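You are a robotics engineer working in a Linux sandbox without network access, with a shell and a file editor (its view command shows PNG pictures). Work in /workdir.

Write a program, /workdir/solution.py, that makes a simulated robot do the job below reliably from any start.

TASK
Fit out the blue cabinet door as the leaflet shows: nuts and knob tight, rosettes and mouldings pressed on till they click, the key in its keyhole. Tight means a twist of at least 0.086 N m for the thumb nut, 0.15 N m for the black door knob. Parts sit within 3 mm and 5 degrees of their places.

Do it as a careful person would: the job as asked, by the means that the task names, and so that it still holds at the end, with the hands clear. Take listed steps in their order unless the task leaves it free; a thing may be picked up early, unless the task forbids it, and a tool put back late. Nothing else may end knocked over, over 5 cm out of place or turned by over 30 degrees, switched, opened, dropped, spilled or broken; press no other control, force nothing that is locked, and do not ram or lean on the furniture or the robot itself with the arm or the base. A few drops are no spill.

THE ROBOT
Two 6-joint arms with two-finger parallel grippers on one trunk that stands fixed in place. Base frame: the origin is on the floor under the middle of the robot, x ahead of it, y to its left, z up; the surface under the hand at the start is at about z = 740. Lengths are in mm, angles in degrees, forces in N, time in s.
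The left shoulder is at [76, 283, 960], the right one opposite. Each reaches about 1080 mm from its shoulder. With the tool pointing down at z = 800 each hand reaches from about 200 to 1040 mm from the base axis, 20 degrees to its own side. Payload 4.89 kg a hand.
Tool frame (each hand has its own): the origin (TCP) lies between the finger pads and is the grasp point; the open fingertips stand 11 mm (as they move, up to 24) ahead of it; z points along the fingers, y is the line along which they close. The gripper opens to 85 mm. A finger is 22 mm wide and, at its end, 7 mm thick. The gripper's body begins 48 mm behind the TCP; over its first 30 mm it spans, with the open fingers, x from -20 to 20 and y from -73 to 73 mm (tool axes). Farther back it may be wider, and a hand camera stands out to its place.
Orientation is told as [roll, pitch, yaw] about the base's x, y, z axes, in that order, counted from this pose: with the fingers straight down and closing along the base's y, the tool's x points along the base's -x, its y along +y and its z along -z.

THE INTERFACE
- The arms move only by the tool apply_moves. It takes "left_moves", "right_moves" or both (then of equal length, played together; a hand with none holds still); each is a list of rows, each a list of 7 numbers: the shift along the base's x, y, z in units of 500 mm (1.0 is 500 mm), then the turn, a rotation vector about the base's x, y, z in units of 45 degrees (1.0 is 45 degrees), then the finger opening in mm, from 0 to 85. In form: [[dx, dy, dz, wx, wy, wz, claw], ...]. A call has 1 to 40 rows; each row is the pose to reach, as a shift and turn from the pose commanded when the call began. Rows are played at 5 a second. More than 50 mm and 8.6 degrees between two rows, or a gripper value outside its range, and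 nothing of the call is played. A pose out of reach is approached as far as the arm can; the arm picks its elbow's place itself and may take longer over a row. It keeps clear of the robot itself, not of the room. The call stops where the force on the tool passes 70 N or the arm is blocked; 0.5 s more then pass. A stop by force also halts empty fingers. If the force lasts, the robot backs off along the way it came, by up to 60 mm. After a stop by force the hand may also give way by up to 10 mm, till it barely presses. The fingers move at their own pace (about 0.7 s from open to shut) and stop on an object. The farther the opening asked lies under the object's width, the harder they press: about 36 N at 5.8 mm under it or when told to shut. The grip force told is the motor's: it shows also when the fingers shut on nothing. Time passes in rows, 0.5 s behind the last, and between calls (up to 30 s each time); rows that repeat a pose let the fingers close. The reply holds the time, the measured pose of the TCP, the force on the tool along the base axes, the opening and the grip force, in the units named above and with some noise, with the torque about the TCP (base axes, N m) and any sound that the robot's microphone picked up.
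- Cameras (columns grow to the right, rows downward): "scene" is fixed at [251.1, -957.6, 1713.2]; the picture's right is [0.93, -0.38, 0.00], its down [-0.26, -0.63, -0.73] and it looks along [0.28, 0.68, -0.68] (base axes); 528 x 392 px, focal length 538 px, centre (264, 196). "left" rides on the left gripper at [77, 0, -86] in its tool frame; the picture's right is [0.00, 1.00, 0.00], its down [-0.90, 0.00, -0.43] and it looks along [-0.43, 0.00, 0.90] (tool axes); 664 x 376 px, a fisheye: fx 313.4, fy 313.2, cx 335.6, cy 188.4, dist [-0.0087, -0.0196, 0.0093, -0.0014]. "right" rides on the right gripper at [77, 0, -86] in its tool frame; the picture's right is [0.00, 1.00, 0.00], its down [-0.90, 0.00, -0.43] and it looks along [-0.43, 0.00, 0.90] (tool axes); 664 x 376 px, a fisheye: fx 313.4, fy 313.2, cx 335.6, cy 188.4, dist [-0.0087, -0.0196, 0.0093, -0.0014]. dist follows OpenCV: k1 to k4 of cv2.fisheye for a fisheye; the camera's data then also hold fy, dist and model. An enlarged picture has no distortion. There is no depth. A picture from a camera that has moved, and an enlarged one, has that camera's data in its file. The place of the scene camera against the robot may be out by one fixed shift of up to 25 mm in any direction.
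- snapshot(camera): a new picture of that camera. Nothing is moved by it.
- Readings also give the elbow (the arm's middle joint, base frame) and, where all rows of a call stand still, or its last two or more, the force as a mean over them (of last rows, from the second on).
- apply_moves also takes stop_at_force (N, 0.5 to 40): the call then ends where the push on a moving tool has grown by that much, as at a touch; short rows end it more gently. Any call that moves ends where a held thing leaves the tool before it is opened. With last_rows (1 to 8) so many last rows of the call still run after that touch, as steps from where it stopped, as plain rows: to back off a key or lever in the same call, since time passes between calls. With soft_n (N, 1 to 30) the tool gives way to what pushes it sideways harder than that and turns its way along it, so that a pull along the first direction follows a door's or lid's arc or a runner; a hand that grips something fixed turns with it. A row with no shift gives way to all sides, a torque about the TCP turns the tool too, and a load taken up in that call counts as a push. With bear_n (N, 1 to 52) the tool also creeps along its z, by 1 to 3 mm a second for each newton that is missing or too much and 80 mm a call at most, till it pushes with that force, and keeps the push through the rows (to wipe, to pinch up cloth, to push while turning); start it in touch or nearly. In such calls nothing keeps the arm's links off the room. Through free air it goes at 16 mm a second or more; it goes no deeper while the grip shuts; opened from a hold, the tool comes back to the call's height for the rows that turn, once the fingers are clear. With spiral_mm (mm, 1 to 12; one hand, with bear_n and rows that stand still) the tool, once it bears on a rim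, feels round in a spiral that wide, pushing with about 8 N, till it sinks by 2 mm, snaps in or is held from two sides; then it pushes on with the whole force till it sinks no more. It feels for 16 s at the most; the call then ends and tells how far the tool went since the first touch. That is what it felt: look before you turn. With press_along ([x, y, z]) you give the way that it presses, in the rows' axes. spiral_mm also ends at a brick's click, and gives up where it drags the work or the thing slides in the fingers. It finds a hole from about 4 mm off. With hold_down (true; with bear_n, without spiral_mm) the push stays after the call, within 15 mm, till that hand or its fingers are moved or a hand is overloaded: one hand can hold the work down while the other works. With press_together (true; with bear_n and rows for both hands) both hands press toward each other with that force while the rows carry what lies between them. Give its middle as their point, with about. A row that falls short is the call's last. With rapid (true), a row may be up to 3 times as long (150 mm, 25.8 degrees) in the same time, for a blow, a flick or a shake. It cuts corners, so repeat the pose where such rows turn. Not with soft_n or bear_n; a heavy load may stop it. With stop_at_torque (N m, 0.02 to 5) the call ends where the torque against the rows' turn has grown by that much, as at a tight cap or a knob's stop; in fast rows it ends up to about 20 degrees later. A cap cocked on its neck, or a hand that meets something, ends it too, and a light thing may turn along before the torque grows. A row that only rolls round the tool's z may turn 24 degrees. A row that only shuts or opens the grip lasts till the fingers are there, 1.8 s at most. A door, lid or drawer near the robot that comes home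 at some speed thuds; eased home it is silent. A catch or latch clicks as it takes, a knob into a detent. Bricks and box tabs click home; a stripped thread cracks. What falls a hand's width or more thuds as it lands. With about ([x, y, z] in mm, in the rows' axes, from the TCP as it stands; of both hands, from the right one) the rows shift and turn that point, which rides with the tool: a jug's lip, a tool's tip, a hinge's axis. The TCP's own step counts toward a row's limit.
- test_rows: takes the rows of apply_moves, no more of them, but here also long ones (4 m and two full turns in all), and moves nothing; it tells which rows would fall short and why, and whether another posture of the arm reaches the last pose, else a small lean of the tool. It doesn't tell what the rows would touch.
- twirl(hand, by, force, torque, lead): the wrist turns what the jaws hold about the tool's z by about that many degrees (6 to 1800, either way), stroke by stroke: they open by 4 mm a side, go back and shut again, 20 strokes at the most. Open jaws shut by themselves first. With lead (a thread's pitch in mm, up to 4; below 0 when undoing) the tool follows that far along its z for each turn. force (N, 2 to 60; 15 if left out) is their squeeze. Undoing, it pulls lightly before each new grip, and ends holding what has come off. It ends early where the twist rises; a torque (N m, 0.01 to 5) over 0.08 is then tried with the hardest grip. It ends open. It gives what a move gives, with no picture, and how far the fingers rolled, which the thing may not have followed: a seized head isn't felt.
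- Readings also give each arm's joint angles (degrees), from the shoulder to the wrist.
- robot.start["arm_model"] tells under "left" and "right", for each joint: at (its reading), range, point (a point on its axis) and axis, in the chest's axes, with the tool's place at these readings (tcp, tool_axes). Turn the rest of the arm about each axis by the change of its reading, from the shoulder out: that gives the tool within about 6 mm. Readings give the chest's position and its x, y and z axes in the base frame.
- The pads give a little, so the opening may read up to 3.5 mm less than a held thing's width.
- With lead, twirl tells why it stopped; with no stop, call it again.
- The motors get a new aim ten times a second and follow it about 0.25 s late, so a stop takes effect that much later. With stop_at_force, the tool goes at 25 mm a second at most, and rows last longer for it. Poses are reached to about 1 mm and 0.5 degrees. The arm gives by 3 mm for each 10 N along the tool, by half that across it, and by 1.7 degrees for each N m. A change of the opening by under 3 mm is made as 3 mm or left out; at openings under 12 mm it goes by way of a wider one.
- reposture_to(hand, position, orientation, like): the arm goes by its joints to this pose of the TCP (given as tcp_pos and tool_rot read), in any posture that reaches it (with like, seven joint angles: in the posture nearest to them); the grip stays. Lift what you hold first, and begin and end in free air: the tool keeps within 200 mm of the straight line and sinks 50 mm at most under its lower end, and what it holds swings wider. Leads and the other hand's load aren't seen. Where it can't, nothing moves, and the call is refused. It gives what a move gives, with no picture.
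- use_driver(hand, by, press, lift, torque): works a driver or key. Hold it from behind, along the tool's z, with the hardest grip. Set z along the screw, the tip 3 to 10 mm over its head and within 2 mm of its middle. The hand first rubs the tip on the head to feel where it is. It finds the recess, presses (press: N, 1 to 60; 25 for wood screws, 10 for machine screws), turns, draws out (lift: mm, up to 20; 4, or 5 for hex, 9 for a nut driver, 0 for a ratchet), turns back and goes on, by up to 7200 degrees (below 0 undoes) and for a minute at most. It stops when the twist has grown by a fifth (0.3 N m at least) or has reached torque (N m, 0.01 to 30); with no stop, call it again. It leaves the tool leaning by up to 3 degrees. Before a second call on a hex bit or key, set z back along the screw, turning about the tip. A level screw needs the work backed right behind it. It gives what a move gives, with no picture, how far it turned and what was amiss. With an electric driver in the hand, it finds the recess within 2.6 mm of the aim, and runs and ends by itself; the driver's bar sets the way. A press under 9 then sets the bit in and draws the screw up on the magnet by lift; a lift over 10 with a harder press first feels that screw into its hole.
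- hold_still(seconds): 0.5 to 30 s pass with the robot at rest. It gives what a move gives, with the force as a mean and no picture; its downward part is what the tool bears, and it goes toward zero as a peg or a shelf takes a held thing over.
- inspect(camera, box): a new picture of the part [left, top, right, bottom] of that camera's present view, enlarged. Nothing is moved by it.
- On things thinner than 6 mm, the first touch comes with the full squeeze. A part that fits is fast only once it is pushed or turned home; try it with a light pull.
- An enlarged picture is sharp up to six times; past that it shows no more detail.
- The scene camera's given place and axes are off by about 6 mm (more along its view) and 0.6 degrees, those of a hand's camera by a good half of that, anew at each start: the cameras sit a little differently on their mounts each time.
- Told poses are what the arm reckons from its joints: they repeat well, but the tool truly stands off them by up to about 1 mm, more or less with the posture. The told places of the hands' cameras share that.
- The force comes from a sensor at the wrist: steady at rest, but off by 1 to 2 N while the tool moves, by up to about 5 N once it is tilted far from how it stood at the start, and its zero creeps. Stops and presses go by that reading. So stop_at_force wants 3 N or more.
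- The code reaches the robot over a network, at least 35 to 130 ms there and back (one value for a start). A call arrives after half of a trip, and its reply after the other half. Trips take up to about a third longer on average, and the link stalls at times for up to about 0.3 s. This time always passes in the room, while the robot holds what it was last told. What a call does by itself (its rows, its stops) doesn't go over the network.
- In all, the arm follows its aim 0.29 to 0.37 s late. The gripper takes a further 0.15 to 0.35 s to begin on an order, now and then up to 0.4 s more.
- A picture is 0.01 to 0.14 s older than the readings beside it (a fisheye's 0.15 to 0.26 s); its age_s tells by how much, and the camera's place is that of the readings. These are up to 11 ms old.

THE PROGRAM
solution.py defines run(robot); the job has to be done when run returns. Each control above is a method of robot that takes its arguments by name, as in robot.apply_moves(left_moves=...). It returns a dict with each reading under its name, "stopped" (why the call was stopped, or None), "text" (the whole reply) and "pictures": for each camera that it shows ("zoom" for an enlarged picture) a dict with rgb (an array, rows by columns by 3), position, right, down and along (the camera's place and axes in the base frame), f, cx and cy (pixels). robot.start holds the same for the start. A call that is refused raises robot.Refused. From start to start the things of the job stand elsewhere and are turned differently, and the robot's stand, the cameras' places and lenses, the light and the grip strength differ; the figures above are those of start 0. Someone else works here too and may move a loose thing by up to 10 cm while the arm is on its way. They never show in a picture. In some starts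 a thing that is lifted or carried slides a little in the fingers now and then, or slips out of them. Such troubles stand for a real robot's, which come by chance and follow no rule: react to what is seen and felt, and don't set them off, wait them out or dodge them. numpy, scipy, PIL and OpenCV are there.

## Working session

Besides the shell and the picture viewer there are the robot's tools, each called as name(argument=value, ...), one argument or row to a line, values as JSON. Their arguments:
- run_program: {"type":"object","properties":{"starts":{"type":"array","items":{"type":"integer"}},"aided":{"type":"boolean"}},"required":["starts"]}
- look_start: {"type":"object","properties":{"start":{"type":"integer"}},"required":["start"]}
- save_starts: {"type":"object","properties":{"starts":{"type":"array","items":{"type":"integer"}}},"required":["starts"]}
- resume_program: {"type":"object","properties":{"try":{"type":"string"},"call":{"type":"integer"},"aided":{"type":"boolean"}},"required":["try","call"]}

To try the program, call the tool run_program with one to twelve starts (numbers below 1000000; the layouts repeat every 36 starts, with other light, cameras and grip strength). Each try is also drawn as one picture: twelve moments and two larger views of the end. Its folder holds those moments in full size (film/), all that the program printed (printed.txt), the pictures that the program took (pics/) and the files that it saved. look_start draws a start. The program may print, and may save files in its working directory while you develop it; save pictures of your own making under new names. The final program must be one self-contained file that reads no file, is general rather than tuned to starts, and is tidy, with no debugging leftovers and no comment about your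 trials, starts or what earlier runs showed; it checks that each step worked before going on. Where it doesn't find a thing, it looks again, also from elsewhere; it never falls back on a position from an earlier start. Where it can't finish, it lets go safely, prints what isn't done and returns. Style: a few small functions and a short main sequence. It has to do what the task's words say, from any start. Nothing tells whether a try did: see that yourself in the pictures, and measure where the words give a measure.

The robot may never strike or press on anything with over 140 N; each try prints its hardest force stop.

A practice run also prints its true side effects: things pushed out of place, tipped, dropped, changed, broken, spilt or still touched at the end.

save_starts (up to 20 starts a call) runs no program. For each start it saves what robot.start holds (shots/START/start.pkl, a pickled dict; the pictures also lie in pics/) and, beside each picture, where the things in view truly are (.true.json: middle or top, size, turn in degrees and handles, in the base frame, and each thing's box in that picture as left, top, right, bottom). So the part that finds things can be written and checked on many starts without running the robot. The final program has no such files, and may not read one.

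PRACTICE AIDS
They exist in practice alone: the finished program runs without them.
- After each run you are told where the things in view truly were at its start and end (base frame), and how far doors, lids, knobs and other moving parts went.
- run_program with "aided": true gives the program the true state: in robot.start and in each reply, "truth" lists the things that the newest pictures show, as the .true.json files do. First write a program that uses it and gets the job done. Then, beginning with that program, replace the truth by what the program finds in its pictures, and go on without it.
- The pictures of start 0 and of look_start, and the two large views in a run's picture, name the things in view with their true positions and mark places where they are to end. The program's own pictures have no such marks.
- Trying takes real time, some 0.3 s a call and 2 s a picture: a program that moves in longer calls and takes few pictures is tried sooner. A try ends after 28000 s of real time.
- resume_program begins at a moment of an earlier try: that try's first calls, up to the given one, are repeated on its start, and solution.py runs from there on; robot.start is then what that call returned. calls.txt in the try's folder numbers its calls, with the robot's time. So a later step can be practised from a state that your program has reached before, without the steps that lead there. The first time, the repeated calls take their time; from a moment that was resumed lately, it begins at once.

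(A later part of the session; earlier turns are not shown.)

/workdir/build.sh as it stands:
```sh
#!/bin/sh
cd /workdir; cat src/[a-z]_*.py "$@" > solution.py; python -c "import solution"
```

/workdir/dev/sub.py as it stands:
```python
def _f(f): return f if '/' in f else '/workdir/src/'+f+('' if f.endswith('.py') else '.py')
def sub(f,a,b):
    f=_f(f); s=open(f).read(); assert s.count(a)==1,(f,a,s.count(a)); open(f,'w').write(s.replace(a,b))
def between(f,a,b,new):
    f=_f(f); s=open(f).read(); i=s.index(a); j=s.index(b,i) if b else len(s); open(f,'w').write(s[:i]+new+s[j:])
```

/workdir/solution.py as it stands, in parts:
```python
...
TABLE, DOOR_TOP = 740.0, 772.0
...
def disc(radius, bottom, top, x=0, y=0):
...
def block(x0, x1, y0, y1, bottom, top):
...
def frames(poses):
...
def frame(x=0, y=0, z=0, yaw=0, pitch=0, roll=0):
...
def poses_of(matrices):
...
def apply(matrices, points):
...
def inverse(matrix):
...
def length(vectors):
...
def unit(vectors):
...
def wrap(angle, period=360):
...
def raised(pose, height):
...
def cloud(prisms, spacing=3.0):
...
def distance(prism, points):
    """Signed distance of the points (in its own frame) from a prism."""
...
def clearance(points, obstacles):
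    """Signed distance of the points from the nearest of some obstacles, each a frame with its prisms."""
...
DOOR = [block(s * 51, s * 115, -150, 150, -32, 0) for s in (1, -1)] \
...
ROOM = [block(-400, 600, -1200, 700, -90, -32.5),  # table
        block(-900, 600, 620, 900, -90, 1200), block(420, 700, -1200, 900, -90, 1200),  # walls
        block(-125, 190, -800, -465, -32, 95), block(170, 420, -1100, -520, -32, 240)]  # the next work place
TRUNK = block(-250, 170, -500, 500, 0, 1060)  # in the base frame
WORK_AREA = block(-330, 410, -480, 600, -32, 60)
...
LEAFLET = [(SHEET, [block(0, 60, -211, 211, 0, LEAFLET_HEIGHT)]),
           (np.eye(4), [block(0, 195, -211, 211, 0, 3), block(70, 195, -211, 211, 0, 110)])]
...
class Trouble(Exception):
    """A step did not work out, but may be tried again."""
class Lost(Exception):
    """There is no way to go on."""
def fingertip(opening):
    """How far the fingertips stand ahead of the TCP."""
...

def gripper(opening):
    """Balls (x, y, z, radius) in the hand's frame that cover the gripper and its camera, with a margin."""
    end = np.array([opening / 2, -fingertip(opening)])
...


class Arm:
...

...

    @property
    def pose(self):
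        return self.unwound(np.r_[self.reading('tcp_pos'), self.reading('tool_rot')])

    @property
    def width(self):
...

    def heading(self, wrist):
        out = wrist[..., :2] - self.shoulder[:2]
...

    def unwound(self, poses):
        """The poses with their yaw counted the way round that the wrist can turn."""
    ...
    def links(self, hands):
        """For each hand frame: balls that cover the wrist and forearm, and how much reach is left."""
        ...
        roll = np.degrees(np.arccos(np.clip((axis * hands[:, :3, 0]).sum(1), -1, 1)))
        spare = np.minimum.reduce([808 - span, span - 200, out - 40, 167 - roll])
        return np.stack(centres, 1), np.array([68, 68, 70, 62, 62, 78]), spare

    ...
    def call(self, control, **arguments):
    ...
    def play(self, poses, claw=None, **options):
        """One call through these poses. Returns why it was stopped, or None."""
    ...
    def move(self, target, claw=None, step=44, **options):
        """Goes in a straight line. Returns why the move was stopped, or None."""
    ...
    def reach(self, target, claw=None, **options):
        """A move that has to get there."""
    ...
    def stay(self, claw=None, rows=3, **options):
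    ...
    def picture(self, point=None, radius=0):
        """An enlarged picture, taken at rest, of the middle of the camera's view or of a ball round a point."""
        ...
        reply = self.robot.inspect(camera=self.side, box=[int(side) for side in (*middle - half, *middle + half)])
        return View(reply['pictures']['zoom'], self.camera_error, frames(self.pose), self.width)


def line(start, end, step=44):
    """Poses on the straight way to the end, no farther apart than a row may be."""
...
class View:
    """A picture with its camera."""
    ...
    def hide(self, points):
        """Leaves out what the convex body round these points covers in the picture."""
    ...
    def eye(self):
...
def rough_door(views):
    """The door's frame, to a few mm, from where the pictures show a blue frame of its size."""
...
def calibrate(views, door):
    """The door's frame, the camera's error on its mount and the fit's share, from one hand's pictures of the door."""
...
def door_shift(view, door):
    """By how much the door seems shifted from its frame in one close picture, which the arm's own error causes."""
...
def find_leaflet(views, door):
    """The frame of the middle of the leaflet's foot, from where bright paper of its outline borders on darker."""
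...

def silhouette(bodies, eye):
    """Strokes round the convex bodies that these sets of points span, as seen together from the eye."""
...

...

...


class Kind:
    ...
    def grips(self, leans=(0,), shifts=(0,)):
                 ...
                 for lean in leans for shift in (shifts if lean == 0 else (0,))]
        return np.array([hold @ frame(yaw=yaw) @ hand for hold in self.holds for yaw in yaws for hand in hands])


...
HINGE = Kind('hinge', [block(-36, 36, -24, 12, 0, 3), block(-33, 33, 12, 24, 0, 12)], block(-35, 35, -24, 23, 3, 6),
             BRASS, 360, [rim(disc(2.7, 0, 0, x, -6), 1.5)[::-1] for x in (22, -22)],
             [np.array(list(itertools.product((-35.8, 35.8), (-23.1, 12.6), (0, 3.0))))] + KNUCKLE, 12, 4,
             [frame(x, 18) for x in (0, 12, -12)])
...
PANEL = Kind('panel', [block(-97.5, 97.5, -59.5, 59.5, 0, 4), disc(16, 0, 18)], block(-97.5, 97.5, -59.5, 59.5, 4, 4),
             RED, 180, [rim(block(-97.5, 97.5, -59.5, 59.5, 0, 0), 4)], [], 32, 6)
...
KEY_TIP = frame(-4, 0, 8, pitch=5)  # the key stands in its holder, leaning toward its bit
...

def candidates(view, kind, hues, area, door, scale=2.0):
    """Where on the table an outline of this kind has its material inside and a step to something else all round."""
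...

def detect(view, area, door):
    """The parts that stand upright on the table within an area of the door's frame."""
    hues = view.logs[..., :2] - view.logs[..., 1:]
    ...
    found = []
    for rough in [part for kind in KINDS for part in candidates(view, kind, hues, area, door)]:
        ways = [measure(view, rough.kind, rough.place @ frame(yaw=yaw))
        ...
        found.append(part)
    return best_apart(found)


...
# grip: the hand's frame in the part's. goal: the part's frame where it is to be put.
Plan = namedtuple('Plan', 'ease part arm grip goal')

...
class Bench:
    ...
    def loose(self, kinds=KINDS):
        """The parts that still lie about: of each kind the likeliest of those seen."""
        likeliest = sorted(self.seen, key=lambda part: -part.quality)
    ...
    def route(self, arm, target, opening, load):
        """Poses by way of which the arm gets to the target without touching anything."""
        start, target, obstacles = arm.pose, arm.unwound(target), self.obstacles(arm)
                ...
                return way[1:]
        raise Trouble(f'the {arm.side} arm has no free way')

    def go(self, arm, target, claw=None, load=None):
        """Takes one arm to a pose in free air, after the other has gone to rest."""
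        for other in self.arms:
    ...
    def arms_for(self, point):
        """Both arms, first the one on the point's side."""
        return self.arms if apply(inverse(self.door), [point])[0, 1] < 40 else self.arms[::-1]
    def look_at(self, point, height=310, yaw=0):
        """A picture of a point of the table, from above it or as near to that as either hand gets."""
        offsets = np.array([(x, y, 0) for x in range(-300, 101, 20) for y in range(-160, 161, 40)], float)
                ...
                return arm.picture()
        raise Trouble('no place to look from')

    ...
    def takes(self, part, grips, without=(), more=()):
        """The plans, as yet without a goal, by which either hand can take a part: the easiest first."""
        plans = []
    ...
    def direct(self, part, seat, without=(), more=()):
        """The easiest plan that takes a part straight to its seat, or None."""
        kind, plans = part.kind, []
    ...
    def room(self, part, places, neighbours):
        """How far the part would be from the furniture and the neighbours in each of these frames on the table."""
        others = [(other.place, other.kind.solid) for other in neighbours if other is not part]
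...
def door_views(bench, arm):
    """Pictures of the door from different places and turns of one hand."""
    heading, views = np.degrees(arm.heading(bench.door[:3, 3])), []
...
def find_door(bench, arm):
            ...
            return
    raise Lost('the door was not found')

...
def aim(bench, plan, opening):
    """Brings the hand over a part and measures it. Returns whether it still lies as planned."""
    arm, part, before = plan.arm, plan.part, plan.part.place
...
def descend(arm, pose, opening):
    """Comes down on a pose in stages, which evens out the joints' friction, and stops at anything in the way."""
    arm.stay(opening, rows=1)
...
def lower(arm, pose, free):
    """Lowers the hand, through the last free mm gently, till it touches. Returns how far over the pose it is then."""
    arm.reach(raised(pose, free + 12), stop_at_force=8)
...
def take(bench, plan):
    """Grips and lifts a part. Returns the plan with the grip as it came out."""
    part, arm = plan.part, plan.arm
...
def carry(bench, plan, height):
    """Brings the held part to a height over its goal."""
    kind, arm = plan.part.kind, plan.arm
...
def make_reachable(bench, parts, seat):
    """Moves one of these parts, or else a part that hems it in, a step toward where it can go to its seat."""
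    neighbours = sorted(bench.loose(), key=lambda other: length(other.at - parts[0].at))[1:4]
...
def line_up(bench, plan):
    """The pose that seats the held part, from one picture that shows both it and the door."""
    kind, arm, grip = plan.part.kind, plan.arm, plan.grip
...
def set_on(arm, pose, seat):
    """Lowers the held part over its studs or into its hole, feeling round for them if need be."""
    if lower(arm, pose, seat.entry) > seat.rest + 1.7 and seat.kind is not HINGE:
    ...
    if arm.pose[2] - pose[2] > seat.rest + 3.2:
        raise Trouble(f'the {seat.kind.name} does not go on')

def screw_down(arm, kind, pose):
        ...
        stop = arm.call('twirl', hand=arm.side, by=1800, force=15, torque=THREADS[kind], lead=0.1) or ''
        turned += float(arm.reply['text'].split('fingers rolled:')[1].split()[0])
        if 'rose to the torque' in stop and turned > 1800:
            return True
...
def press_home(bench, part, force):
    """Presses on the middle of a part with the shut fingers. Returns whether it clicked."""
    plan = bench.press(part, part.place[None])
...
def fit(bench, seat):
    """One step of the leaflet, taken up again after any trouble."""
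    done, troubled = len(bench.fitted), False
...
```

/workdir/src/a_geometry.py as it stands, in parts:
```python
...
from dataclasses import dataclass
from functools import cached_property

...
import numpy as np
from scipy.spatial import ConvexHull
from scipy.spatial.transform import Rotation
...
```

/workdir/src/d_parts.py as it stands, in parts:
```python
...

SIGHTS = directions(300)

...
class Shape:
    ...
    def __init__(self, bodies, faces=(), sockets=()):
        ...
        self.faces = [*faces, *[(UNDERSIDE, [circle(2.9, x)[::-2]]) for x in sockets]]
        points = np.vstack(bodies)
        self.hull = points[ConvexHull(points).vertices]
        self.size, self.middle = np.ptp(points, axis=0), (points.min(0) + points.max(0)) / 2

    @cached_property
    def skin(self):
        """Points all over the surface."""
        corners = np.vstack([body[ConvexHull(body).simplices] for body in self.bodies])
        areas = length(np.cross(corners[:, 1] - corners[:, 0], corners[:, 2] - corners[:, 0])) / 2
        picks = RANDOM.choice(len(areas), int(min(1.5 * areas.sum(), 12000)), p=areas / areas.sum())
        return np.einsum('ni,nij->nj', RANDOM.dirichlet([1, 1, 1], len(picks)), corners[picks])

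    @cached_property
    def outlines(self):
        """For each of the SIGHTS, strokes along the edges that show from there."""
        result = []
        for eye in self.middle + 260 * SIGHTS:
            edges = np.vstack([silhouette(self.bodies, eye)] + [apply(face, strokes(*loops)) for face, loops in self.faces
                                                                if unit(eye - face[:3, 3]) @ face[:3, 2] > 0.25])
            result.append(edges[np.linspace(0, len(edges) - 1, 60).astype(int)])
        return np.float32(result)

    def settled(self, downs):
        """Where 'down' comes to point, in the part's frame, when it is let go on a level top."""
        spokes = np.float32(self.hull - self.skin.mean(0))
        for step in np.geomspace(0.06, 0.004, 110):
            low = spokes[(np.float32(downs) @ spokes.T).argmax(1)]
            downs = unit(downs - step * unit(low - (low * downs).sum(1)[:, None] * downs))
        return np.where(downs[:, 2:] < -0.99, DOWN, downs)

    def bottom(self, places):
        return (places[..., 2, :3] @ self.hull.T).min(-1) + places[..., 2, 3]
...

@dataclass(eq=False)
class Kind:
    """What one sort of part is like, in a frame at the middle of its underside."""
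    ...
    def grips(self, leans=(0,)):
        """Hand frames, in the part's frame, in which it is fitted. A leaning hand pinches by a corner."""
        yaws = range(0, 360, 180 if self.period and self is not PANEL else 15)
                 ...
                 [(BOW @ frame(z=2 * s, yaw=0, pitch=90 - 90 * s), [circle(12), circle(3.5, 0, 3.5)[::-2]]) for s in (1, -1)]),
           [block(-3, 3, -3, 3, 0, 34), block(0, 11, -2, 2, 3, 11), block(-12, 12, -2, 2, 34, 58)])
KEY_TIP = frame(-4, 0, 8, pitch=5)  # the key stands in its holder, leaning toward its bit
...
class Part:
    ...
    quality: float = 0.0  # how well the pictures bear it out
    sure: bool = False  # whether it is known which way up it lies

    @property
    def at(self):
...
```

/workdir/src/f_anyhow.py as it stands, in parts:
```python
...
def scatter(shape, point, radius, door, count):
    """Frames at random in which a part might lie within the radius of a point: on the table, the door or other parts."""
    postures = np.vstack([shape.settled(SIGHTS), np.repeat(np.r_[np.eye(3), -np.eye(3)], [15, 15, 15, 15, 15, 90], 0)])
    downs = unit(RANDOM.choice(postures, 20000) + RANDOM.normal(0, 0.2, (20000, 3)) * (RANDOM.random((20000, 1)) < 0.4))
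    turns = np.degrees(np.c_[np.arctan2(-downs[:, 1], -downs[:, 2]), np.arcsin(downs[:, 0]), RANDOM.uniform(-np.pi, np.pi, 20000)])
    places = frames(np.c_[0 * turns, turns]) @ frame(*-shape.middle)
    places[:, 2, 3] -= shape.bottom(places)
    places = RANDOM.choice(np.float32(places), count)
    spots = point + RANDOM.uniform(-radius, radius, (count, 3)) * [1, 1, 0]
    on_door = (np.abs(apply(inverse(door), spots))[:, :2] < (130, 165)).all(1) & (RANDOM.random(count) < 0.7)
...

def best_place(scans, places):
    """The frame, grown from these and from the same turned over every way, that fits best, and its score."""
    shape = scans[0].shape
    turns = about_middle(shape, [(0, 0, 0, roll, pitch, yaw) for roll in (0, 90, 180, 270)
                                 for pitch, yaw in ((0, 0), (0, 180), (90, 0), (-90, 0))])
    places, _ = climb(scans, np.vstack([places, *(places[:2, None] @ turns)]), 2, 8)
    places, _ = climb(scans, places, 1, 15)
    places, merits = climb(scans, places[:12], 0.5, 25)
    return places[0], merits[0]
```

View /tmp/a.png

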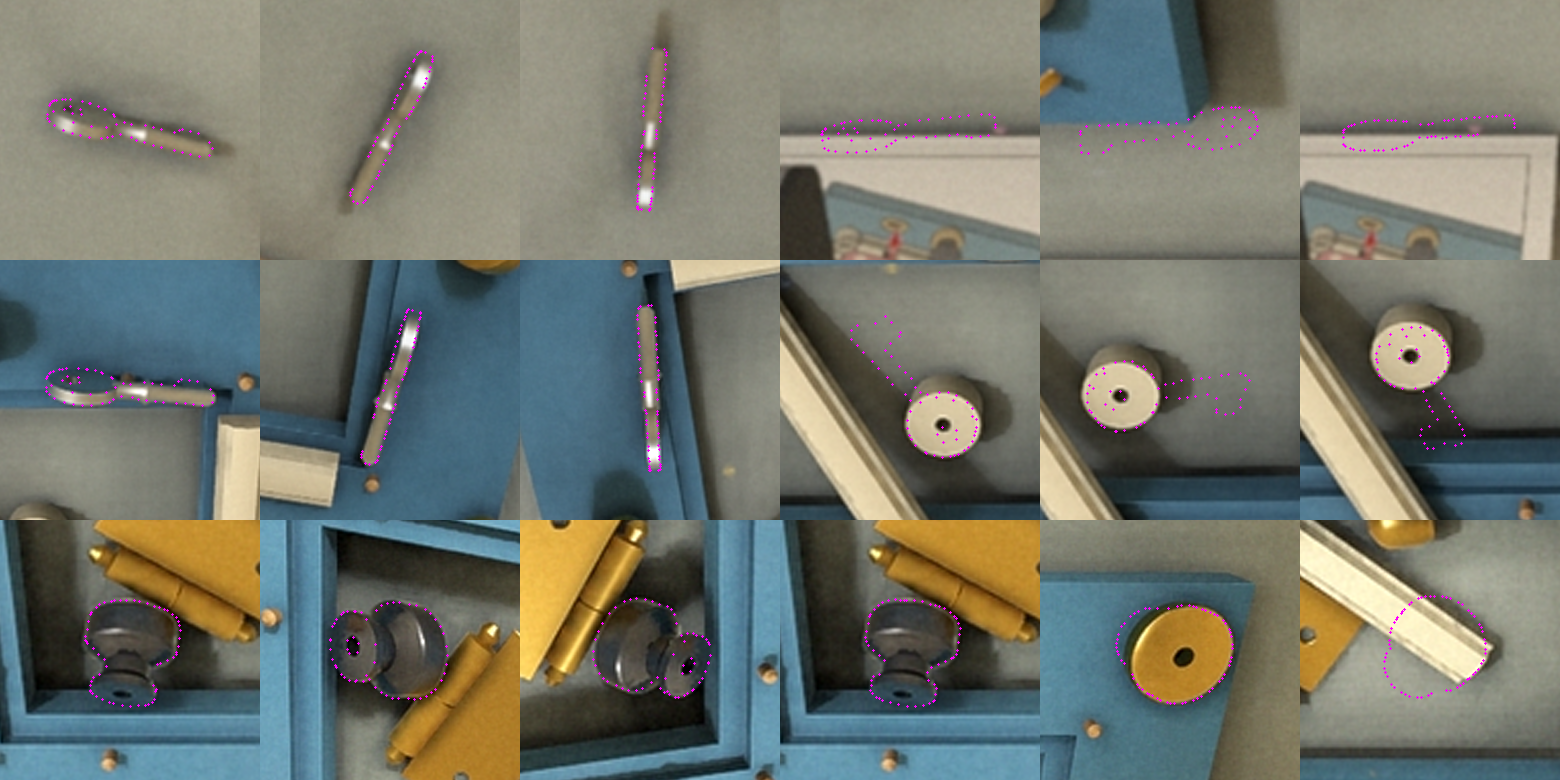

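```bash
cd /workdir/dev && python - <<'E'
from sub import *
# ---- shapes
between('d_parts',"SIGHTS = directions(300)","def silhouette","SIGHTS, DOWNS = directions(300), cKDTree(directions(3000))\n\n\n")
sub('a_geometry',"import ConvexHull","import ConvexHull, cKDTree")
between('d_parts',"        points = np.vstack(bodies)\n","    @cached_property\n    def outlines",'''        corners = np.vstack([body[ConvexHull(body).simplices] for body in bodies])
        areas = length(np.cross(corners[:, 1] - corners[:, 0], corners[:, 2] - corners[:, 0])) / 2
        picks = RANDOM.choice(len(areas), int(min(1.5 * areas.sum(), 12000)), p=areas / areas.sum())
        self.skin = np.einsum('ni,nij->nj', RANDOM.dirichlet([1, 1, 1], len(picks)), corners[picks])
        self.hull = np.vstack(bodies)[ConvexHull(np.vstack(bodies)).vertices]
        self.size, self.middle = np.ptp(self.hull, axis=0), self.skin.mean(0)
        self.radius = length(self.hull - self.middle).max()

''')
between('d_parts',"    def settled(self","    def bottom",'''    @cached_property
    def rests(self):
        """For each of the DOWNS in the part's frame, where 'down' comes to point when it is let go on a level top."""
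        downs, spokes = DOWNS.data, self.hull - self.middle
        for step in np.geomspace(0.06, 0.004, 110):
            low = spokes[(downs @ spokes.T).argmax(1)]
            downs = unit(downs - step * unit(low - (low * downs).sum(1)[:, None] * downs))
        return np.where(downs[:, 2:] < -0.99, DOWN, downs)

    def settled(self, places, doubt=1):
        """The frames, tipped over as the part would tip: the worst way that so many nearby tilts lead to."""
        ends = self.rests[DOWNS.query(-places[:, 2, :3], doubt)[1].reshape(len(places), -1)]
        downs = np.einsum('nij,nj->ni', places[:, :3, :3], ends[np.arange(len(ends)), ends[..., 2].argmax(1)])
        pivots = apply(places, self.hull[(places[:, 2, :3] @ self.hull.T).argmin(1), None])
        tips = np.tile(np.eye(4), (len(places), 1, 1))
        tips[:, :3, :3] = Rotation.from_rotvec(unit(np.cross(downs, DOWN))
                                               * np.arccos(np.clip(downs @ DOWN, -1, 1))[:, None]).as_matrix()
        tips[:, :3, 3] = (pivots - apply(tips, pivots))[:, 0]
        return self.stood(tips @ places, pivots[:, 0, 2])

    def stood(self, places, level):
        """The frames, raised or lowered till the part's lowest point is at the level."""
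        places = places.copy()
        places[..., 2, 3] += level - self.bottom(places)
        return places

''')
sub('d_parts',"block(-12, 12, -2, 2, 34, 58)])","block(-12, 12, -2, 2, 34, 58)],\n           width=4, pinch=39)")
sub('d_parts',"""    sure: bool = False  # whether it is known which way up it lies
""","""    sure: bool = False  # whether it is known which way up it lies
    examined: bool = False  # whether it was placed from pictures all round
""")
sub('d_parts',"""        return np.array([hold @ frame(yaw=yaw) @ hand for hold in self.holds for yaw in yaws for hand in hands])
""","""        return [Grip(hold @ frame(yaw=yaw) @ hand, self.width, 0.5 * abs(hold[0, 3]))
                for hold in self.holds for yaw in yaws for hand in hands]
""")
sub('d_parts','''        """Hand frames, in the part's frame, in which it is fitted. A leaning hand pinches by a corner."""''','''        """The grips in which it is fitted. A leaning hand pinches by a corner."""''')
sub('d_parts','''@dataclass(eq=False)
class Kind:''','''class Grip(namedtuple('Grip', 'hand width flaw')):
    """The hand's frame in the part's, the width between the fingers, and how much speaks against it."""

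    @property
    def opening(self):
        return min(max(round(self.width) + 6, 14), 85)


@dataclass(eq=False)
class Kind:''')
sub('f_anyhow',"np.vstack([shape.settled(SIGHTS),","np.vstack([shape.rests[::10],")
sub('f_anyhow',"""    places = frames(np.c_[0 * turns, turns]) @ frame(*-shape.middle)
    places[:, 2, 3] -= shape.bottom(places)
    places = RANDOM.choice(np.float32(places), count)
""","""    places = shape.stood(frames(np.c_[0 * turns, turns]) @ frame(*-shape.middle), 0)
    places = RANDOM.choice(np.float32(places), count)
""")
between('f_anyhow',"def best_place",None,'''def best_place(scans, places):
    """The frame that fits best, grown from these and from the same turned over or slid along, and its score."""
    shape = scans[0].shape
    turns = [(0, 0, 0, roll, pitch, yaw) for roll in (0, 90, 180, 270) for pitch, yaw in ((0, 0), (0, 180), (90, 0), (-90, 0))]
    slides = np.arange(-0.5, 0.5, 4 / shape.radius)[:, None] * shape.radius * np.eye(6)[shape.size.argmax()]
    places, _ = climb(scans, np.vstack([places, *(places[:2, None] @ about_middle(shape, [*turns, *slides]))]), 2, 8)
    places, _ = climb(scans, places, 1, 15)
    places, merits = climb(scans, places[:12], 0.5, 25)
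    return places[0], merits[0]


def steadied(shape, place):
    """A measured frame, put right where the part evidently rests on the table or the door."""
    rest = shape.settled(place[None])[0]
    if rest[2, :3] @ place[2, :3] > np.cos(np.radians(6)):
        for level in (TABLE, DOOR_TOP):
            if -3 < shape.bottom(place) - level < 2.4:
                rest[:2, 3] += (apply(place, [shape.middle]) - apply(rest, [shape.middle]))[0, :2]
                return shape.stood(rest if rest[2, 2] > 0.9999 else place, level)
    return place


def closings(part):
    """The yaws at which level fingers meet the part squarely."""
    is_round = not part.kind.period or part.kind is PANEL
    axes = part.place[:3, (2, 0) if is_round else np.argsort(-part.kind.shape.size)].T
    x, y, _ = next(axis for axis in axes if abs(axis[2]) < 0.97)
    return np.degrees(np.arctan2(y, x)) + np.arange(0, 360, 30 if is_round and abs(axes[0, 2]) >= 0.97 else 90)


def contact(x, y, z):
    """For a surface in the frame of the fingertips: its middle and width between the pads, and how deep in them it
    is held. None if they don't meet it well inside their edges and opposite each other."""
    margin = np.minimum(11 - np.abs(x), z)
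    x, y, z, margin = (values[margin > 0] for values in (x, y, z, margin))
    if len(x) < 40:
        return None
    sides = [y < y.min() + 0.25, y > y.max() - 0.25]
    depth = min(margin[side].mean() for side in sides)
    askew = np.hypot(*[values[sides[0]].mean() - values[sides[1]].mean() for values in (x, z)])
    if depth > 1 and askew < 4 + 0.15 * np.ptp(y) and 3 < np.ptp(y) < 78:
        return (y.min() + y.max()) / 2, np.ptp(y), min(depth, 5) - 0.2 * askew
    return None


def pinches(part):
    """Grips with level fingers, at any lean, that get a sound hold on the part as it lies."""
    grips, skin = [], apply(part.place, part.kind.shape.skin)
    for yaw, lean in itertools.product(closings(part), (-40, -28, -15, 0, 15, 28, 40, 50, 60)):
        base, tilt = frame(*part.middle[:2], part.bottom, yaw), frame(pitch=lean)
        level = apply(inverse(base), skin)
        x, y, z = np.float32(apply(inverse(tilt), level).T)
        spans = np.ptp(level, axis=0)
        for along, height in itertools.product(np.linspace(level[:, 0].min(), level[:, 0].max(), 9 + 4 * int(spans[0] / 40)),
                                               np.arange(1, spans[2] - 2.5, 3.5)):
            tip = apply(inverse(tilt), [(along, 0, height)])[0] - [11 * np.sign(lean), 0, 0]
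            if held := contact(x - tip[0], y, z - tip[2]):
                hand = base @ tilt @ frame(tip[0], held[0], tip[2] + fingertip(held[1]))
                grip = Grip(inverse(part.place) @ hand, held[1], 8 * (5 - held[2]) + 0.2 * np.hypot(along, held[0]))
                balls = gripper(grip.opening)
                way = apply(hand, balls[:, :3]) + np.array([0, 5, 12, 25])[:, None, None] * -DOWN
                if (clearance(way, [(part.place, part.kind.solid)]) > balls[:, 3] + 0.5).all():
                    grips.append(grip)
    return [grips[index] for index in RANDOM.permutation(len(grips))[:1500]]
''')
sub('b_arm',"def gripper(opening):","@cache\ndef gripper(opening):")
sub('a_geometry',"import cached_property","import cache, cached_property")
sub('b_arm',"out - 40, 167 - roll])","out - 40, 167 - roll, 400 * (0.87 - np.abs((up * left).sum(1)))])")
E
cat > ../src/g_bench.py <<'E'


# ---------------------------------------------------------------- what is where, and how to get there

CARRY = TABLE + 88  # a carried part's lowest point clears everything on the table and the door at this height
LOOKOUTS = [(-190, -60), (10, -60), (220, -60), (220, -320), (10, -320), (-190, -320),
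            (-190, 170), (10, 170), (220, 170), (220, 410), (10, 410), (-190, 410)]
SPOTS = sorted(itertools.product(range(-300, 101, 25), range(-350, 351, 25)),
               key=lambda spot: np.hypot(spot[0] + 190, 0.6 * spot[1]))  # where parts may be put down
RELEASES = frames([(0, 0, 0, roll, pitch, 0) for roll in (0, 45, -45) for pitch in np.arange(-80, 81, 2.5 + roll ** 2 / 160)])

# goal: the part's frame where it is to be let go.
Plan = namedtuple('Plan', 'ease part arm grip goal')


def hover(hands, bottoms):
    """The poses above some hand frames at which what reaches down to the bottoms is at the carrying height."""
    poses = poses_of(hands)
    poses[..., 2] += CARRY - bottoms
    return poses


def solids(parts):
    return [(part.place, part.kind.solid) for part in parts]


def easiest(plans):
    return max((plan for plan in plans if plan and np.isfinite(plan.ease)), key=lambda plan: plan.ease, default=None)


def releases(take):
    """Ways to let a held part go over the origin, as (cost, frame, frame at rest). It should end the right way up
    or nearer to that, and fall little."""
    shape, balls = take.part.kind.shape, gripper(take.grip.opening)
    places = shape.stood(RELEASES @ inverse(take.grip.hand), 0)
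    rests = shape.settled(places, 12)
    lift = np.maximum(0.6 - (apply(places @ take.grip.hand, balls[:, :3])[..., 2] - balls[:, 3]).min(1), 0)
    middles, ends = (apply(each, [shape.middle])[:, 0] for each in (places, rests))
    turn, tilt = (np.degrees(np.arccos(np.clip(cosine, -1, 1)))
                  for cosine in ((places[:, 2, :3] * rests[:, 2, :3]).sum(1), rests[:, 2, 2]))
    costs = middles[:, 2] - ends[:, 2] + 3 * lift + 0.2 * turn + np.where(tilt > 1, 90 + tilt / 3, 0) \
        + 10 * (RELEASES[:, 2, 1] != 0)
    for index in np.argsort(costs)[:3]:
        home = frame(*-ends[index, :2])
        yield costs[index], frame(z=lift[index]) @ home @ places[index], home @ rests[index]


class Bench:
    def __init__(self, robot):
        self.arms = [Arm(robot, 'right'), Arm(robot, 'left')]
        self.door = rough_door([View(picture) for picture in robot.start['pictures'].values()])
        self.leaflet, self.fixtures = None, []
        self.stock = Counter(HOLDER if seat.kind is KEY else seat.kind for seat in SEATS)  # what should lie about
        self.seen, self.fitted, self.duds, self.last_seen = [], [], [], {}
        self.held = None  # the plan for the part that is in a hand
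        self.setbacks = 0  # in the present step; the more there were, the more the plans vary

    def lookouts(self):
        return apply(self.door, [(x, y, 0) for x, y in LOOKOUTS])

    def loose(self, kind=None):
        """The parts that still lie about: of each kind the likeliest of those seen."""
        likeliest = sorted(self.seen, key=lambda part: -part.sure - part.quality)
        return [part for each in ([kind] if kind else self.stock)
                for part in [part for part in likeliest if part.kind is each][:self.stock[each]]]

    def furniture(self):
        if self.leaflet is None:
            return [(self.door, ROOM + DOOR + [block(200, 420, -330, 330, -32, 100), block(250, 420, -330, 330, -32, 240)])]
        return [(self.door, ROOM + DOOR)] + [(self.leaflet @ place, prisms) for place, prisms in LEAFLET] + self.fixtures

    def known(self):
        """What is sure to be there, and may hide a part."""
        return [(self.door, DOOR[:6] + ROOM[3:])] + self.furniture()[1:] \
            + solids(self.fitted + [part for part in self.loose() if part.sure])

    def obstacles(self, arm, without=(), more=()):
        resting = [(frames(other.rest), [disc(100, -30, 330)]) for other in self.arms if other is not arm]
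        parts = [part for part in [*self.loose(), *self.fitted, *more] if part not in without]
        return self.furniture() + [(np.eye(4), [TRUNK])] + resting + solids(parts)

    def is_dud(self, part):
        return any(dud.kind is part.kind and length(dud.middle - part.middle) < 12 for dud in self.duds)

    def note(self, view):
        """Brings the list of the parts that stand on the table up to date with a picture."""
        examined, others = ([part for part in self.seen if part.examined is flag] for flag in (True, False))
        for place, prisms in [(self.door, [prism]) for prism in DOOR[:6] + ROOM[3:]] + self.furniture()[1:] \
                + solids(self.fitted + examined):
            view.hide(apply(place, cloud(prisms, 10)))
        fresh = [part for part in detect(view, self.door) if self.room(part, part.place[None], [])[0] > -4]
        fresh = best_apart([part for part in fresh if not self.is_dud(part)])
        for part in others:
            twin = next((other for other in fresh if part.matches(other)), None)
            if twin:
                fresh.remove(twin)
                part.place = twin.place if twin.quality > part.quality else part.place
                part.quality = max(part.quality, twin.quality)
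            elif part.upright and length(part.at - view.eye) < min(1.5 * (view.eye[2] - TABLE), 360) and refutes(view, part):
                part.quality, self.last_seen[part.kind] = 0, part.middle
        self.seen = examined + best_apart([part for part in others + fresh if part.quality > 0.42])

    def route(self, arm, target, opening, load):
        """Poses by way of which the arm gets to the target without touching anything."""
        start, target, obstacles = arm.pose, arm.unwound(target), self.obstacles(arm)
        allowed = np.minimum(arm.gaps([start, target], opening, obstacles, load).min(0) - 2, 3)
        hubs = apply(self.door, [(x, y, z) for x in (-220, -100, 20) for y in (-250, 0, 250) for z in (150, 270)])
        ways = [[]] + [[np.r_[hub, start[3:]], np.r_[hub, target[3:]]] for hub in hubs]
        ways += [[np.r_[start[:3], 0, 0, start[5]], *way, np.r_[target[:3], 0, 0, target[5]]] for way in ways]
        ways += [[raised(start, up), *[raised(pose, up * (pose[2] < CARRY + 90)) for pose in way], raised(target, up)]
                 for way in ways for up in (50, 130)]
        ways = [arm.unwound([start, *way, target]) for way in ways]
        for way in sorted(ways, key=lambda way: length(np.diff(way[:, :3], axis=0)).sum() + 10 * len(way)):
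            if all((arm.gaps(line(a, b, 25), opening, obstacles, load) > allowed).all() for a, b in zip(way, way[1:])):
                return way[1:]
        raise Trouble(f'the {arm.side} arm has no free way')

    def go(self, arm, target, claw=None, load=None):
        """Takes one arm to a pose in free air, after the other has gone to rest."""
        for other in self.arms:
            if other is not arm and not other.resting:
                for pose in self.route(other, other.rest, round(other.width), None):
                    other.reach(pose)
        for pose in self.route(arm, target, max(round(arm.width), claw or 0), load):
            arm.reach(pose, claw)

    def arms_for(self, point):
        """Both arms, first the one on the point's side."""
        return self.arms if apply(inverse(self.door), [point])[0, 1] < 40 else self.arms[::-1]

    def look_at(self, point, height=310, yaw=0):
        """A picture of a point of the table, from above it or as near to that as either hand gets."""
        offsets = np.array([(x, y, 0) for x in range(-300, 101, 20) for y in range(-160, 161, 40)], float)
        ideal = frames(np.r_[point[:2], TABLE + height, 0, 0, yaw]) @ frame(-20)
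        poses = poses_of(ideal) + np.c_[offsets, 0 * offsets][np.argsort(length(offsets), kind='stable')]
        for batch, arm in itertools.product(np.array_split(poses, 9), self.arms_for(point)):
            free = arm.gaps(batch, 85, self.obstacles(arm)).min(1) > 3
            if free.any():
                self.go(arm, batch[free.argmax()], 85)
                return arm.picture()
        raise Trouble('no place to look from')

    def look_round(self, point, radius):
        """Pictures of a ball round a point by one hand, from four directions that are free and far apart."""
        yaw, slant, far = np.array(list(itertools.product(range(0, 360, 20), (10, 24, 38, 48), (190, 240, 300)))).T
        yaw = yaw + RANDOM.uniform(0, 20)
        sights = frames(np.c_[np.zeros((len(yaw), 4)), -slant, yaw])[:, :3, 2]
        eyes = np.c_[point + sights * (far + radius)[:, None], np.zeros((len(yaw), 2)), yaw]
        poses = poses_of(frames(eyes) @ frame(*-Arm.CAMERA[:3, 3]))
        clear = clearance(point + sights[:, None] * np.arange(15, 200, 8)[:, None], self.known()).min(1)
        options = [(arm, arm.gaps(poses, 85, self.obstacles(arm)).min(1) > 3) for arm in self.arms_for(point)]
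        arm, free = options[int(options[1][1].sum() > 1.3 * options[0][1].sum())]
        if not free.any():
            return []
        merit = np.where(free, 3 * np.clip(clear, -5, 7) - far / 12 - 3 * np.maximum(slant - 38, 0), -np.inf)
        apart, picks = slant / 5, []
        while len(picks) < 4:
            picks.append((merit + apart).argmax())
            apart = np.degrees(np.arccos(np.clip(sights @ sights[picks].T, -1, 1))).min(1)
        views = []
        for pose in sorted(arm.unwound(poses[picks]), key=lambda pose: pose[5]):
            self.go(arm, pose, 85)
            views.append(arm.picture(point, radius))
        return views

    def ease(self, arm, hands, bottoms, opening, obstacles):
        """How well the hand comes straight down to each frame, for a part that reaches down so far: -inf if it can't."""
        low, high = poses_of(hands), hover(hands, bottoms)
        score, ok = np.full(len(hands), -np.inf), arm.links(hands)[2] > 0
        if ok.any():
            gaps = np.min([arm.gaps(low[ok] + share * (high - low)[ok], opening, obstacles) for share in (0, 0.3, 1)], 0)
            tight = (np.maximum(8 - gaps[:, 1:], 0) ** 2).sum(1) + 0.3 * np.maximum(40 - gaps[:, -1], 0)
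            turned = 0.1 * np.abs(low[ok, 5]) + np.abs(low[ok, 4]) + RANDOM.uniform(0, 15 * self.setbacks, ok.sum())
            score[ok] = np.where(gaps.min(1) > 0.4, -tight - turned, -np.inf)
        return score

    def takes(self, part, grips, without=(), more=()):
        """The plans, as yet without a goal, by which either hand can take a part: the easiest first."""
        plans = []
        for arm, opening in itertools.product(self.arms, {grip.opening for grip in grips}):
            alike = [grip for grip in grips if grip.opening == opening]
            scores = self.ease(arm, part.place @ np.array([grip.hand for grip in alike]), part.bottom, opening,
                               self.obstacles(arm, [part, *without], more))
            plans += [Plan(score - grip.flaw, part, arm, grip, None) for score, grip in zip(scores, alike)]
        return sorted((plan for plan in plans if np.isfinite(plan.ease)), key=lambda plan: -plan.ease)

    def direct(self, part, seat):
        """The easiest plan that takes a part straight to its seat, or None."""
        kind, plans = part.kind, []
        takes = self.takes(part, kind.grips((0,) if kind in THREADS or kind in PUSHES else (0, -15, -28, 15, 28)))
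        if kind is KEY:
            takes = takes if part.place[2, 2] > 0.95 else self.takes(part, pinches(part))
        for arm in self.arms:
            own = [take for take in takes if take.arm is arm][:(400 if kind is KEY else 24) if kind.period else 1]
            goals = [arm.door @ seat.place @ frame(yaw=yaw) for yaw in range(0, 360, kind.period or 15)]
            ways = [take._replace(goal=goal) for take in own for goal in goals]
            if ways:
                scores = self.ease(arm, np.array([way.goal @ way.grip.hand for way in ways]), goals[0][2, 3],
                                   max(take.grip.opening for take in own), self.obstacles(arm, [part]))
                plans += [way._replace(ease=way.ease + score) for way, score in zip(ways, scores)]
        return easiest(plans)

    def awkward(self):
        """The loose parts that have fallen over, and those that the fittings before them will cover or hem in."""
        kinds = [seat.kind for seat in SEATS]
        for part in (part for part in self.loose() if part.kind not in (KEY, HOLDER)):
            earlier = [Part(seat.kind, self.door @ seat.place) for seat in SEATS[:kinds.index(part.kind)]]
            gone = [other for other in self.loose() if other.kind in kinds[:len(earlier)]]
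            x, y, _ = np.abs(apply(inverse(self.door), [part.at])[0])
            if not part.upright or (PANEL in kinds[:len(earlier)] if x < 51 and y < 89 else
                                    x < 220 and y < 220 and not self.takes(part, part.kind.grips(), gone, earlier)):
                yield part

    def room(self, part, places, neighbours):
        """How far the part would be from the furniture and the neighbours in each of these frames on the table."""
        others = solids(other for other in neighbours if other is not part)
        skin = part.kind.shape.skin
        return clearance(apply(places, skin[::len(skin) // 150]),
                         [(self.door, ROOM[1:] + DOOR)] + self.furniture()[1:] + others).min(1)

    def aside(self, takes):
        """A plan, from one of these, that puts the part on a free spot of the table, as upright as can be; or None."""
        firsts = {}
        for take in takes:  # the best two for each arm and turn of the hand
            firsts.setdefault((take.arm, *np.rint(take.grip.hand[:3, :3].ravel() * 20)), []).append(take)
        ways = [(cost - 0.15 * take.ease, take, *places) for alike in firsts.values() for take in alike[:4] + alike[4::12]
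                for cost, *places in releases(take)]
        spots = self.door @ frames([(x, y, TABLE - DOOR_TOP, 0, 0, yaw) for x, y in SPOTS for yaw in range(0, 360, 30)])
        free = None
        for _, take, place, rest in sorted(ways, key=lambda way: way[0])[:60]:
            part, arm = take.part, take.arm
            if free is None:
                free = spots[self.room(part, spots @ rest, self.loose()) > 25]
                free = free[length(free[:, :2, 3] - part.middle[:2]) > 20][:360]
            goals = free[self.room(part, free @ rest, self.loose()) > 25] @ place
            scores = self.ease(arm, goals @ take.grip.hand, TABLE, take.grip.opening, self.obstacles(arm, [part]))
            if np.isfinite(scores).any():
                return take._replace(goal=goals[(scores - 0.1 * np.arange(len(scores))).argmax()])
        return None

    def press(self, part, shifts, leans=(0,)):
        """The easiest plan that sets the shut fingers on the part's top and goes with it by these shifts, or None."""
        skin = apply(part.place, part.kind.shape.skin)
        top = np.r_[part.middle[:2], skin[length((skin - part.middle)[:, :2]) < 9, 2].max()] + shifts[0]
        tips = np.array([frame(*top, yaw, lean) @ frame(-11 * np.sign(lean), 0, fingertip(0))
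                         for yaw in range(0, 360, 15) for lean in leans])
        plans = []
        for arm in self.arms:
            scores = np.min([self.ease(arm, frame(*shift - shifts[0]) @ tips, part.bottom, 0, self.obstacles(arm, [part]))
                             for shift in shifts], 0)
            grip = Grip(inverse(part.place) @ tips[scores.argmax()], 0, 0)
            plans.append(Plan(scores.max(), part, arm, grip, frame(*shifts[-1] - shifts[0]) @ part.place))
        return easiest(plans)

    def drag(self, part):
        """A plan that slides a part, under the shut fingers, to where they can get round it, or None."""
        grips = pinches(part)[:150]
        for far, angle in itertools.product((15, 30, 50, 75, 105, 140), np.radians(range(0, 360, 30))):
            along = np.array([np.cos(angle), np.sin(angle), 0])
            way = np.array([frame(*step * along) @ part.place for step in np.linspace(0, far, 8)])
            room = self.room(part, way, self.loose())
            if room.min() < min(room[0] - 0.5, 4):
                continue
            ends = self.takes(Part(part.kind, way[-1]), grips, [part])
            behind = np.array([-5, far / 2 - 5, far - 5])[:, None] * along  # so that the fingers hook a crest if they slide
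            plan = ends and ends[0].ease > -150 and self.press(part, behind, (0, -20, -35, -45, 20, 35, 45))
            if plan:
                return plan
        return None
E
python - <<'E'
from sub import *
sub('b_arm',"    def heading(self","""    @property
    def resting(self):
        return length(self.pose[:3] - self.rest[:3]) < 20

    def heading(self""")
sub('e_upright',"def detect(view, area, door):","def detect(view, door):")
sub('e_upright','"""The parts that stand upright on the table within an area of the door\'s frame."""','"""What may be parts that stand upright on the table."""')
sub('e_upright',"candidates(view, kind, hues, area, door)]","candidates(view, kind, hues, door)]")
sub('e_upright',"def candidates(view, kind, hues, area, door, scale=2.0):","def candidates(view, kind, hues, door, area=WORK_AREA, scale=2.0):")
sub('e_upright',"    return best_apart(found)\n","    return found\n")
E
cat > ../src/h_job.py <<'E'


# ---------------------------------------------------------------- looking

def door_views(bench, arm):
    """Pictures of the door from different places and turns of one hand."""
    heading, views = np.degrees(arm.heading(bench.door[:3, 3])), []
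    spots = [(-140, 0, 228, 0), (-30, 110 * arm.sign, 228, 0), (-30, -110 * arm.sign, 228, 0)]
    for x, y, z, yaw in spots + [(0, 0, 158, heading + turn) for turn in (-115, 0, 115)]:
        bench.go(arm, np.r_[bench.door[:3, 3] + (x, y, z), 0, 0, yaw], 85)
        views.append(arm.picture())
    return views


def hide_door(views, door):
    for view, prism in itertools.product(views, DOOR[:6]):
        view.hide(apply(door, cloud([prism], 10)))


def find_door(bench, arm):
    """Finds the door as this hand has it, the error of its camera, and the table's hue in it."""
    for _ in range(3):
        views = door_views(bench, arm)
        arm.door, arm.camera_error, share = calibrate(views, rough_door(views[:3]))
        bench.door = arm.door
        if share > 0.4:
            hide_door(views, arm.door)
            arm.table_hue = np.median(np.vstack([table_hues(view, arm.door) for view in views]), 0)
            return
    raise Lost('the door was not found')


def survey(bench):
    """Finds the door, the leaflet and the loose parts, which all stand upright at first."""
    for arm in bench.arms:
        arm.reach(arm.rest)
    for arm in bench.arms:
        find_door(bench, arm)
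    views = [bench.look_at(spot) for spot in bench.lookouts()]
    hide_door(views, bench.door)
    bench.leaflet = find_leaflet([view for view, (x, _) in zip(views, LOOKOUTS) if x > 200], bench.door)
    for view in views:
        bench.note(view)
    for side in (1, -1):  # the door's window is deep, so the camera has to be right over it
        bench.note(bench.look_at(apply(bench.door, [(0, 47 * side, 0)])[0], 200, 90 * side))
    for part in bench.loose():
        part.sure = part.quality > 0.6


def scan_round(bench, kind, point, radius, count):
    """Looks round a point. Returns the pictures, and so many rough frames for a part of this kind within the radius."""
    known = bench.known()
    scans = [Scan(view, kind, point, known) for view in bench.look_round(point, radius + kind.shape.radius)]
    trials = scatter(kind.shape, point, radius, bench.door, 100000 + 100 * int(radius) ** 2)
    return scans, likely_places(scans, trials, known, count) if scans else []


def examine(bench, part):
    """Finds out from close by how a part lies. Returns whether it is there."""
    bench.seen = [other for other in bench.seen if other is not part]
    kind, bench.last_seen[part.kind] = part.kind, part.middle
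    scans, places = scan_round(bench, kind, part.middle, 15 + kind.shape.radius / 4, 1)
    place, score = best_place(scans, places) if len(places) else (None, 0)
    if score < 0.35:
        bench.duds.append(part)
        return False
    found = Part(kind, steadied(kind.shape, place), score, sure=True, examined=True)
    bench.seen = [other for other in bench.seen if other.sure or clearance([other.middle], solids([found]))[0] > 8] + [found]
    return True


def search(bench, kind):
    """Looks over the bench patch by patch, outward from where a missing part was last, till it shows."""
    near = bench.last_seen.get(kind, bench.door[:3, 3])
    for shift in (0, 90):
        steps = sorted(itertools.product(range(shift - 900, 901, 180), repeat=2), key=lambda step: np.hypot(*step))
        for spot in np.r_[near[:2], TABLE + 25] + np.c_[steps, np.zeros(len(steps))]:
            if distance(WORK_AREA, apply(inverse(bench.door), [spot]))[0] < 60:
                scans, places = scan_round(bench, kind, spot, 100, 4)
                likely = [Part(kind, place) for place in places if scores(scans, place[None], 1)[0] > 0.24]
                if any(examine(bench, part) for part in likely if not bench.is_dud(part)):
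                    return
        bench.duds.clear()
    raise Lost(f'a {kind.name} was not found')


def aim(bench, plan, opening):
    """Brings the hand over a part and measures it. Returns whether it still lies as planned."""
    arm, part, before = plan.arm, plan.part, plan.part.place
    above = hover(before @ plan.grip.hand, part.bottom)
    bench.go(arm, above, 85 if arm.gaps(above, 85, bench.obstacles(arm)).min() > 3 else opening)
    view = arm.picture()
    if part.examined:
        part.sure = scores([Scan(view, part.kind, part.middle, bench.known()[:1])], before[None], 3)[0] > 0.08
    close = measure(view, part.kind, before) if part.upright else Part(part.kind, before)
    bench.note(view)
    if not part.sure or part not in bench.loose():
        return False
    if close.quality > 0.35:
        part.place = close.place
    return length(part.at - before[:3, 3]) < 4 and abs(poses_of(inverse(before) @ part.place)[5]) < 5


# ---------------------------------------------------------------- handling

def descend(arm, pose, opening):
    """Comes down on a pose in stages, which evens out the joints' friction, and stops at anything in the way."""
    arm.stay(opening, rows=1)
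    arm.reach(raised(pose, 50))
    arm.reach(raised(pose, 16), stop_at_force=8)
    if arm.move(pose, step=3, stop_at_force=6) and arm.pose[2] > pose[2] + 2.5:
        raise Trouble(f'something is in the way of the {arm.side} hand')


def lower(arm, pose, free):
    """Lowers the hand, through the last free mm gently, till it touches. Returns how far over the pose it is then."""
    arm.reach(raised(pose, free + 12), stop_at_force=8)
    arm.reach(raised(pose, free + 3), step=3, stop_at_force=8)
    arm.move(raised(pose, -3), step=1.2, stop_at_force=3)
    return arm.pose[2] - pose[2]


def lift(arm):
    arm.move(raised(arm.pose, max(CARRY + 30 - arm.pose[2], 10)), step=25)


def let_go(arm, opening):
    """Opens the fingers, draws them back and lifts them."""
    arm.stay(opening)
    arm.move(poses_of(frames(arm.pose) @ frame(z=20)), step=10)
    lift(arm)


def holds(plan):
    return abs(plan.arm.width - plan.grip.width) < 2.5 + 0.1 * plan.grip.width


def check_grip(plan):
    if not holds(plan):
        raise Trouble(f'the {plan.part.kind.name} is not in the fingers as it should be')


def take(bench, plan):
    """Grips and lifts a part. Returns the plan with the grip as it came out."""
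    part, arm, grip = plan.part, plan.arm, plan.grip
    bench.seen.remove(part)
    bench.duds.clear()
    bench.last_seen[part.kind] = part.middle
    descend(arm, poses_of(part.place @ grip.hand), grip.opening)
    arm.stay(0)
    check_grip(plan)
    miss = apply(inverse(part.place @ grip.hand), [arm.pose[:3]])[0]
    bench.held = plan = plan._replace(grip=grip._replace(hand=grip.hand @ frame(miss[0], 0, miss[2])))
    arm.reach(hover(frames(arm.pose), part.bottom), step=25)
    return plan


def carry(bench, plan, height):
    """Brings the held part to a height over its goal."""
    kind, arm, hand = plan.part.kind, plan.arm, plan.grip.hand
    bench.go(arm, hover(plan.goal @ hand, kind.shape.bottom(plan.goal)), load=apply(inverse(hand), cloud(kind.solid, 12)))
    arm.reach(raised(poses_of(plan.goal @ hand), height))
    check_grip(plan)


def release(bench):
    let_go(bench.held.arm, bench.held.grip.opening)
    bench.held = None


def put_down(bench, plan):
    carry(bench, plan, 35)
    lower(plan.arm, poses_of(plan.goal @ plan.grip.hand), 6)
    release(bench)
    bench.seen.append(Part(plan.part.kind, plan.part.kind.shape.settled(plan.goal[None])[0], 1, examined=True))


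def drag(bench, plan):
    arm, part, pose = plan.arm, plan.part, poses_of(plan.part.place @ plan.grip.hand)
    bench.seen.remove(part)
    bench.last_seen[part.kind] = Part(part.kind, plan.goal).middle
    arm.stay(0)
    arm.reach(raised(pose, 45))
    lower(arm, pose, 8)
    way = line(arm.aim, arm.aim + np.r_[plan.goal[:3, 3] - part.at, 0, 0, 0], 5)
    arm.play([arm.aim] * 4 + list(way), bear_n=6, press_along=[0, 0, -1])
    let_go(arm, 0)


def make_reachable(bench, parts):
    """Moves one of these parts, or else a part that hems it in, a step toward where it can go to its seat."""
    neighbours = [other for other in bench.loose() if other not in parts and other.kind is not HOLDER
                  and clearance(apply(other.place, other.kind.shape.skin), solids(parts)).min() < 20]
    for part in parts + neighbours:
        if plan := bench.aside(bench.takes(part, pinches(part))):
            if aim(bench, plan, plan.grip.opening):
                put_down(bench, take(bench, plan))
            return
    for part in parts:
        if plan := bench.drag(part):
            if aim(bench, plan, 0):
                drag(bench, plan)
            return
    parts[0].sure = False
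    raise Trouble(f'a {parts[0].kind.name} cannot be reached')


def recover(bench):
    """After some trouble: puts down a part that is still held, and frees the hands."""
    plan = bench.held
    if plan and holds(plan):
        lift(plan.arm)
        put_down(bench, bench.aside([plan]) or plan._replace(goal=plan.part.place))
    elif plan:
        bench.last_seen[plan.part.kind] = plan.arm.pose[:3]
    bench.held = None
    for arm in bench.arms:
        if arm.pose[2] < CARRY + 20:
            let_go(arm, arm.claw or min(arm.width + 6, 85))


# ---------------------------------------------------------------- fitting

def line_up(bench, plan):
    """The pose that seats the held part, from one picture that shows both it and the door."""
    arm, grip = plan.arm, plan.grip.hand
    view, hand = arm.picture(), frames(arm.pose)
    held = Part(plan.part.kind, hand @ inverse(grip))
    if held.kind is HINGE:
        held = measure(view, HINGE, held.place, 3)
        if held.quality < 0.35:
            raise Trouble('the hinge has moved in the fingers')
        grip = inverse(held.place) @ hand
    for part in [held, *bench.fitted]:
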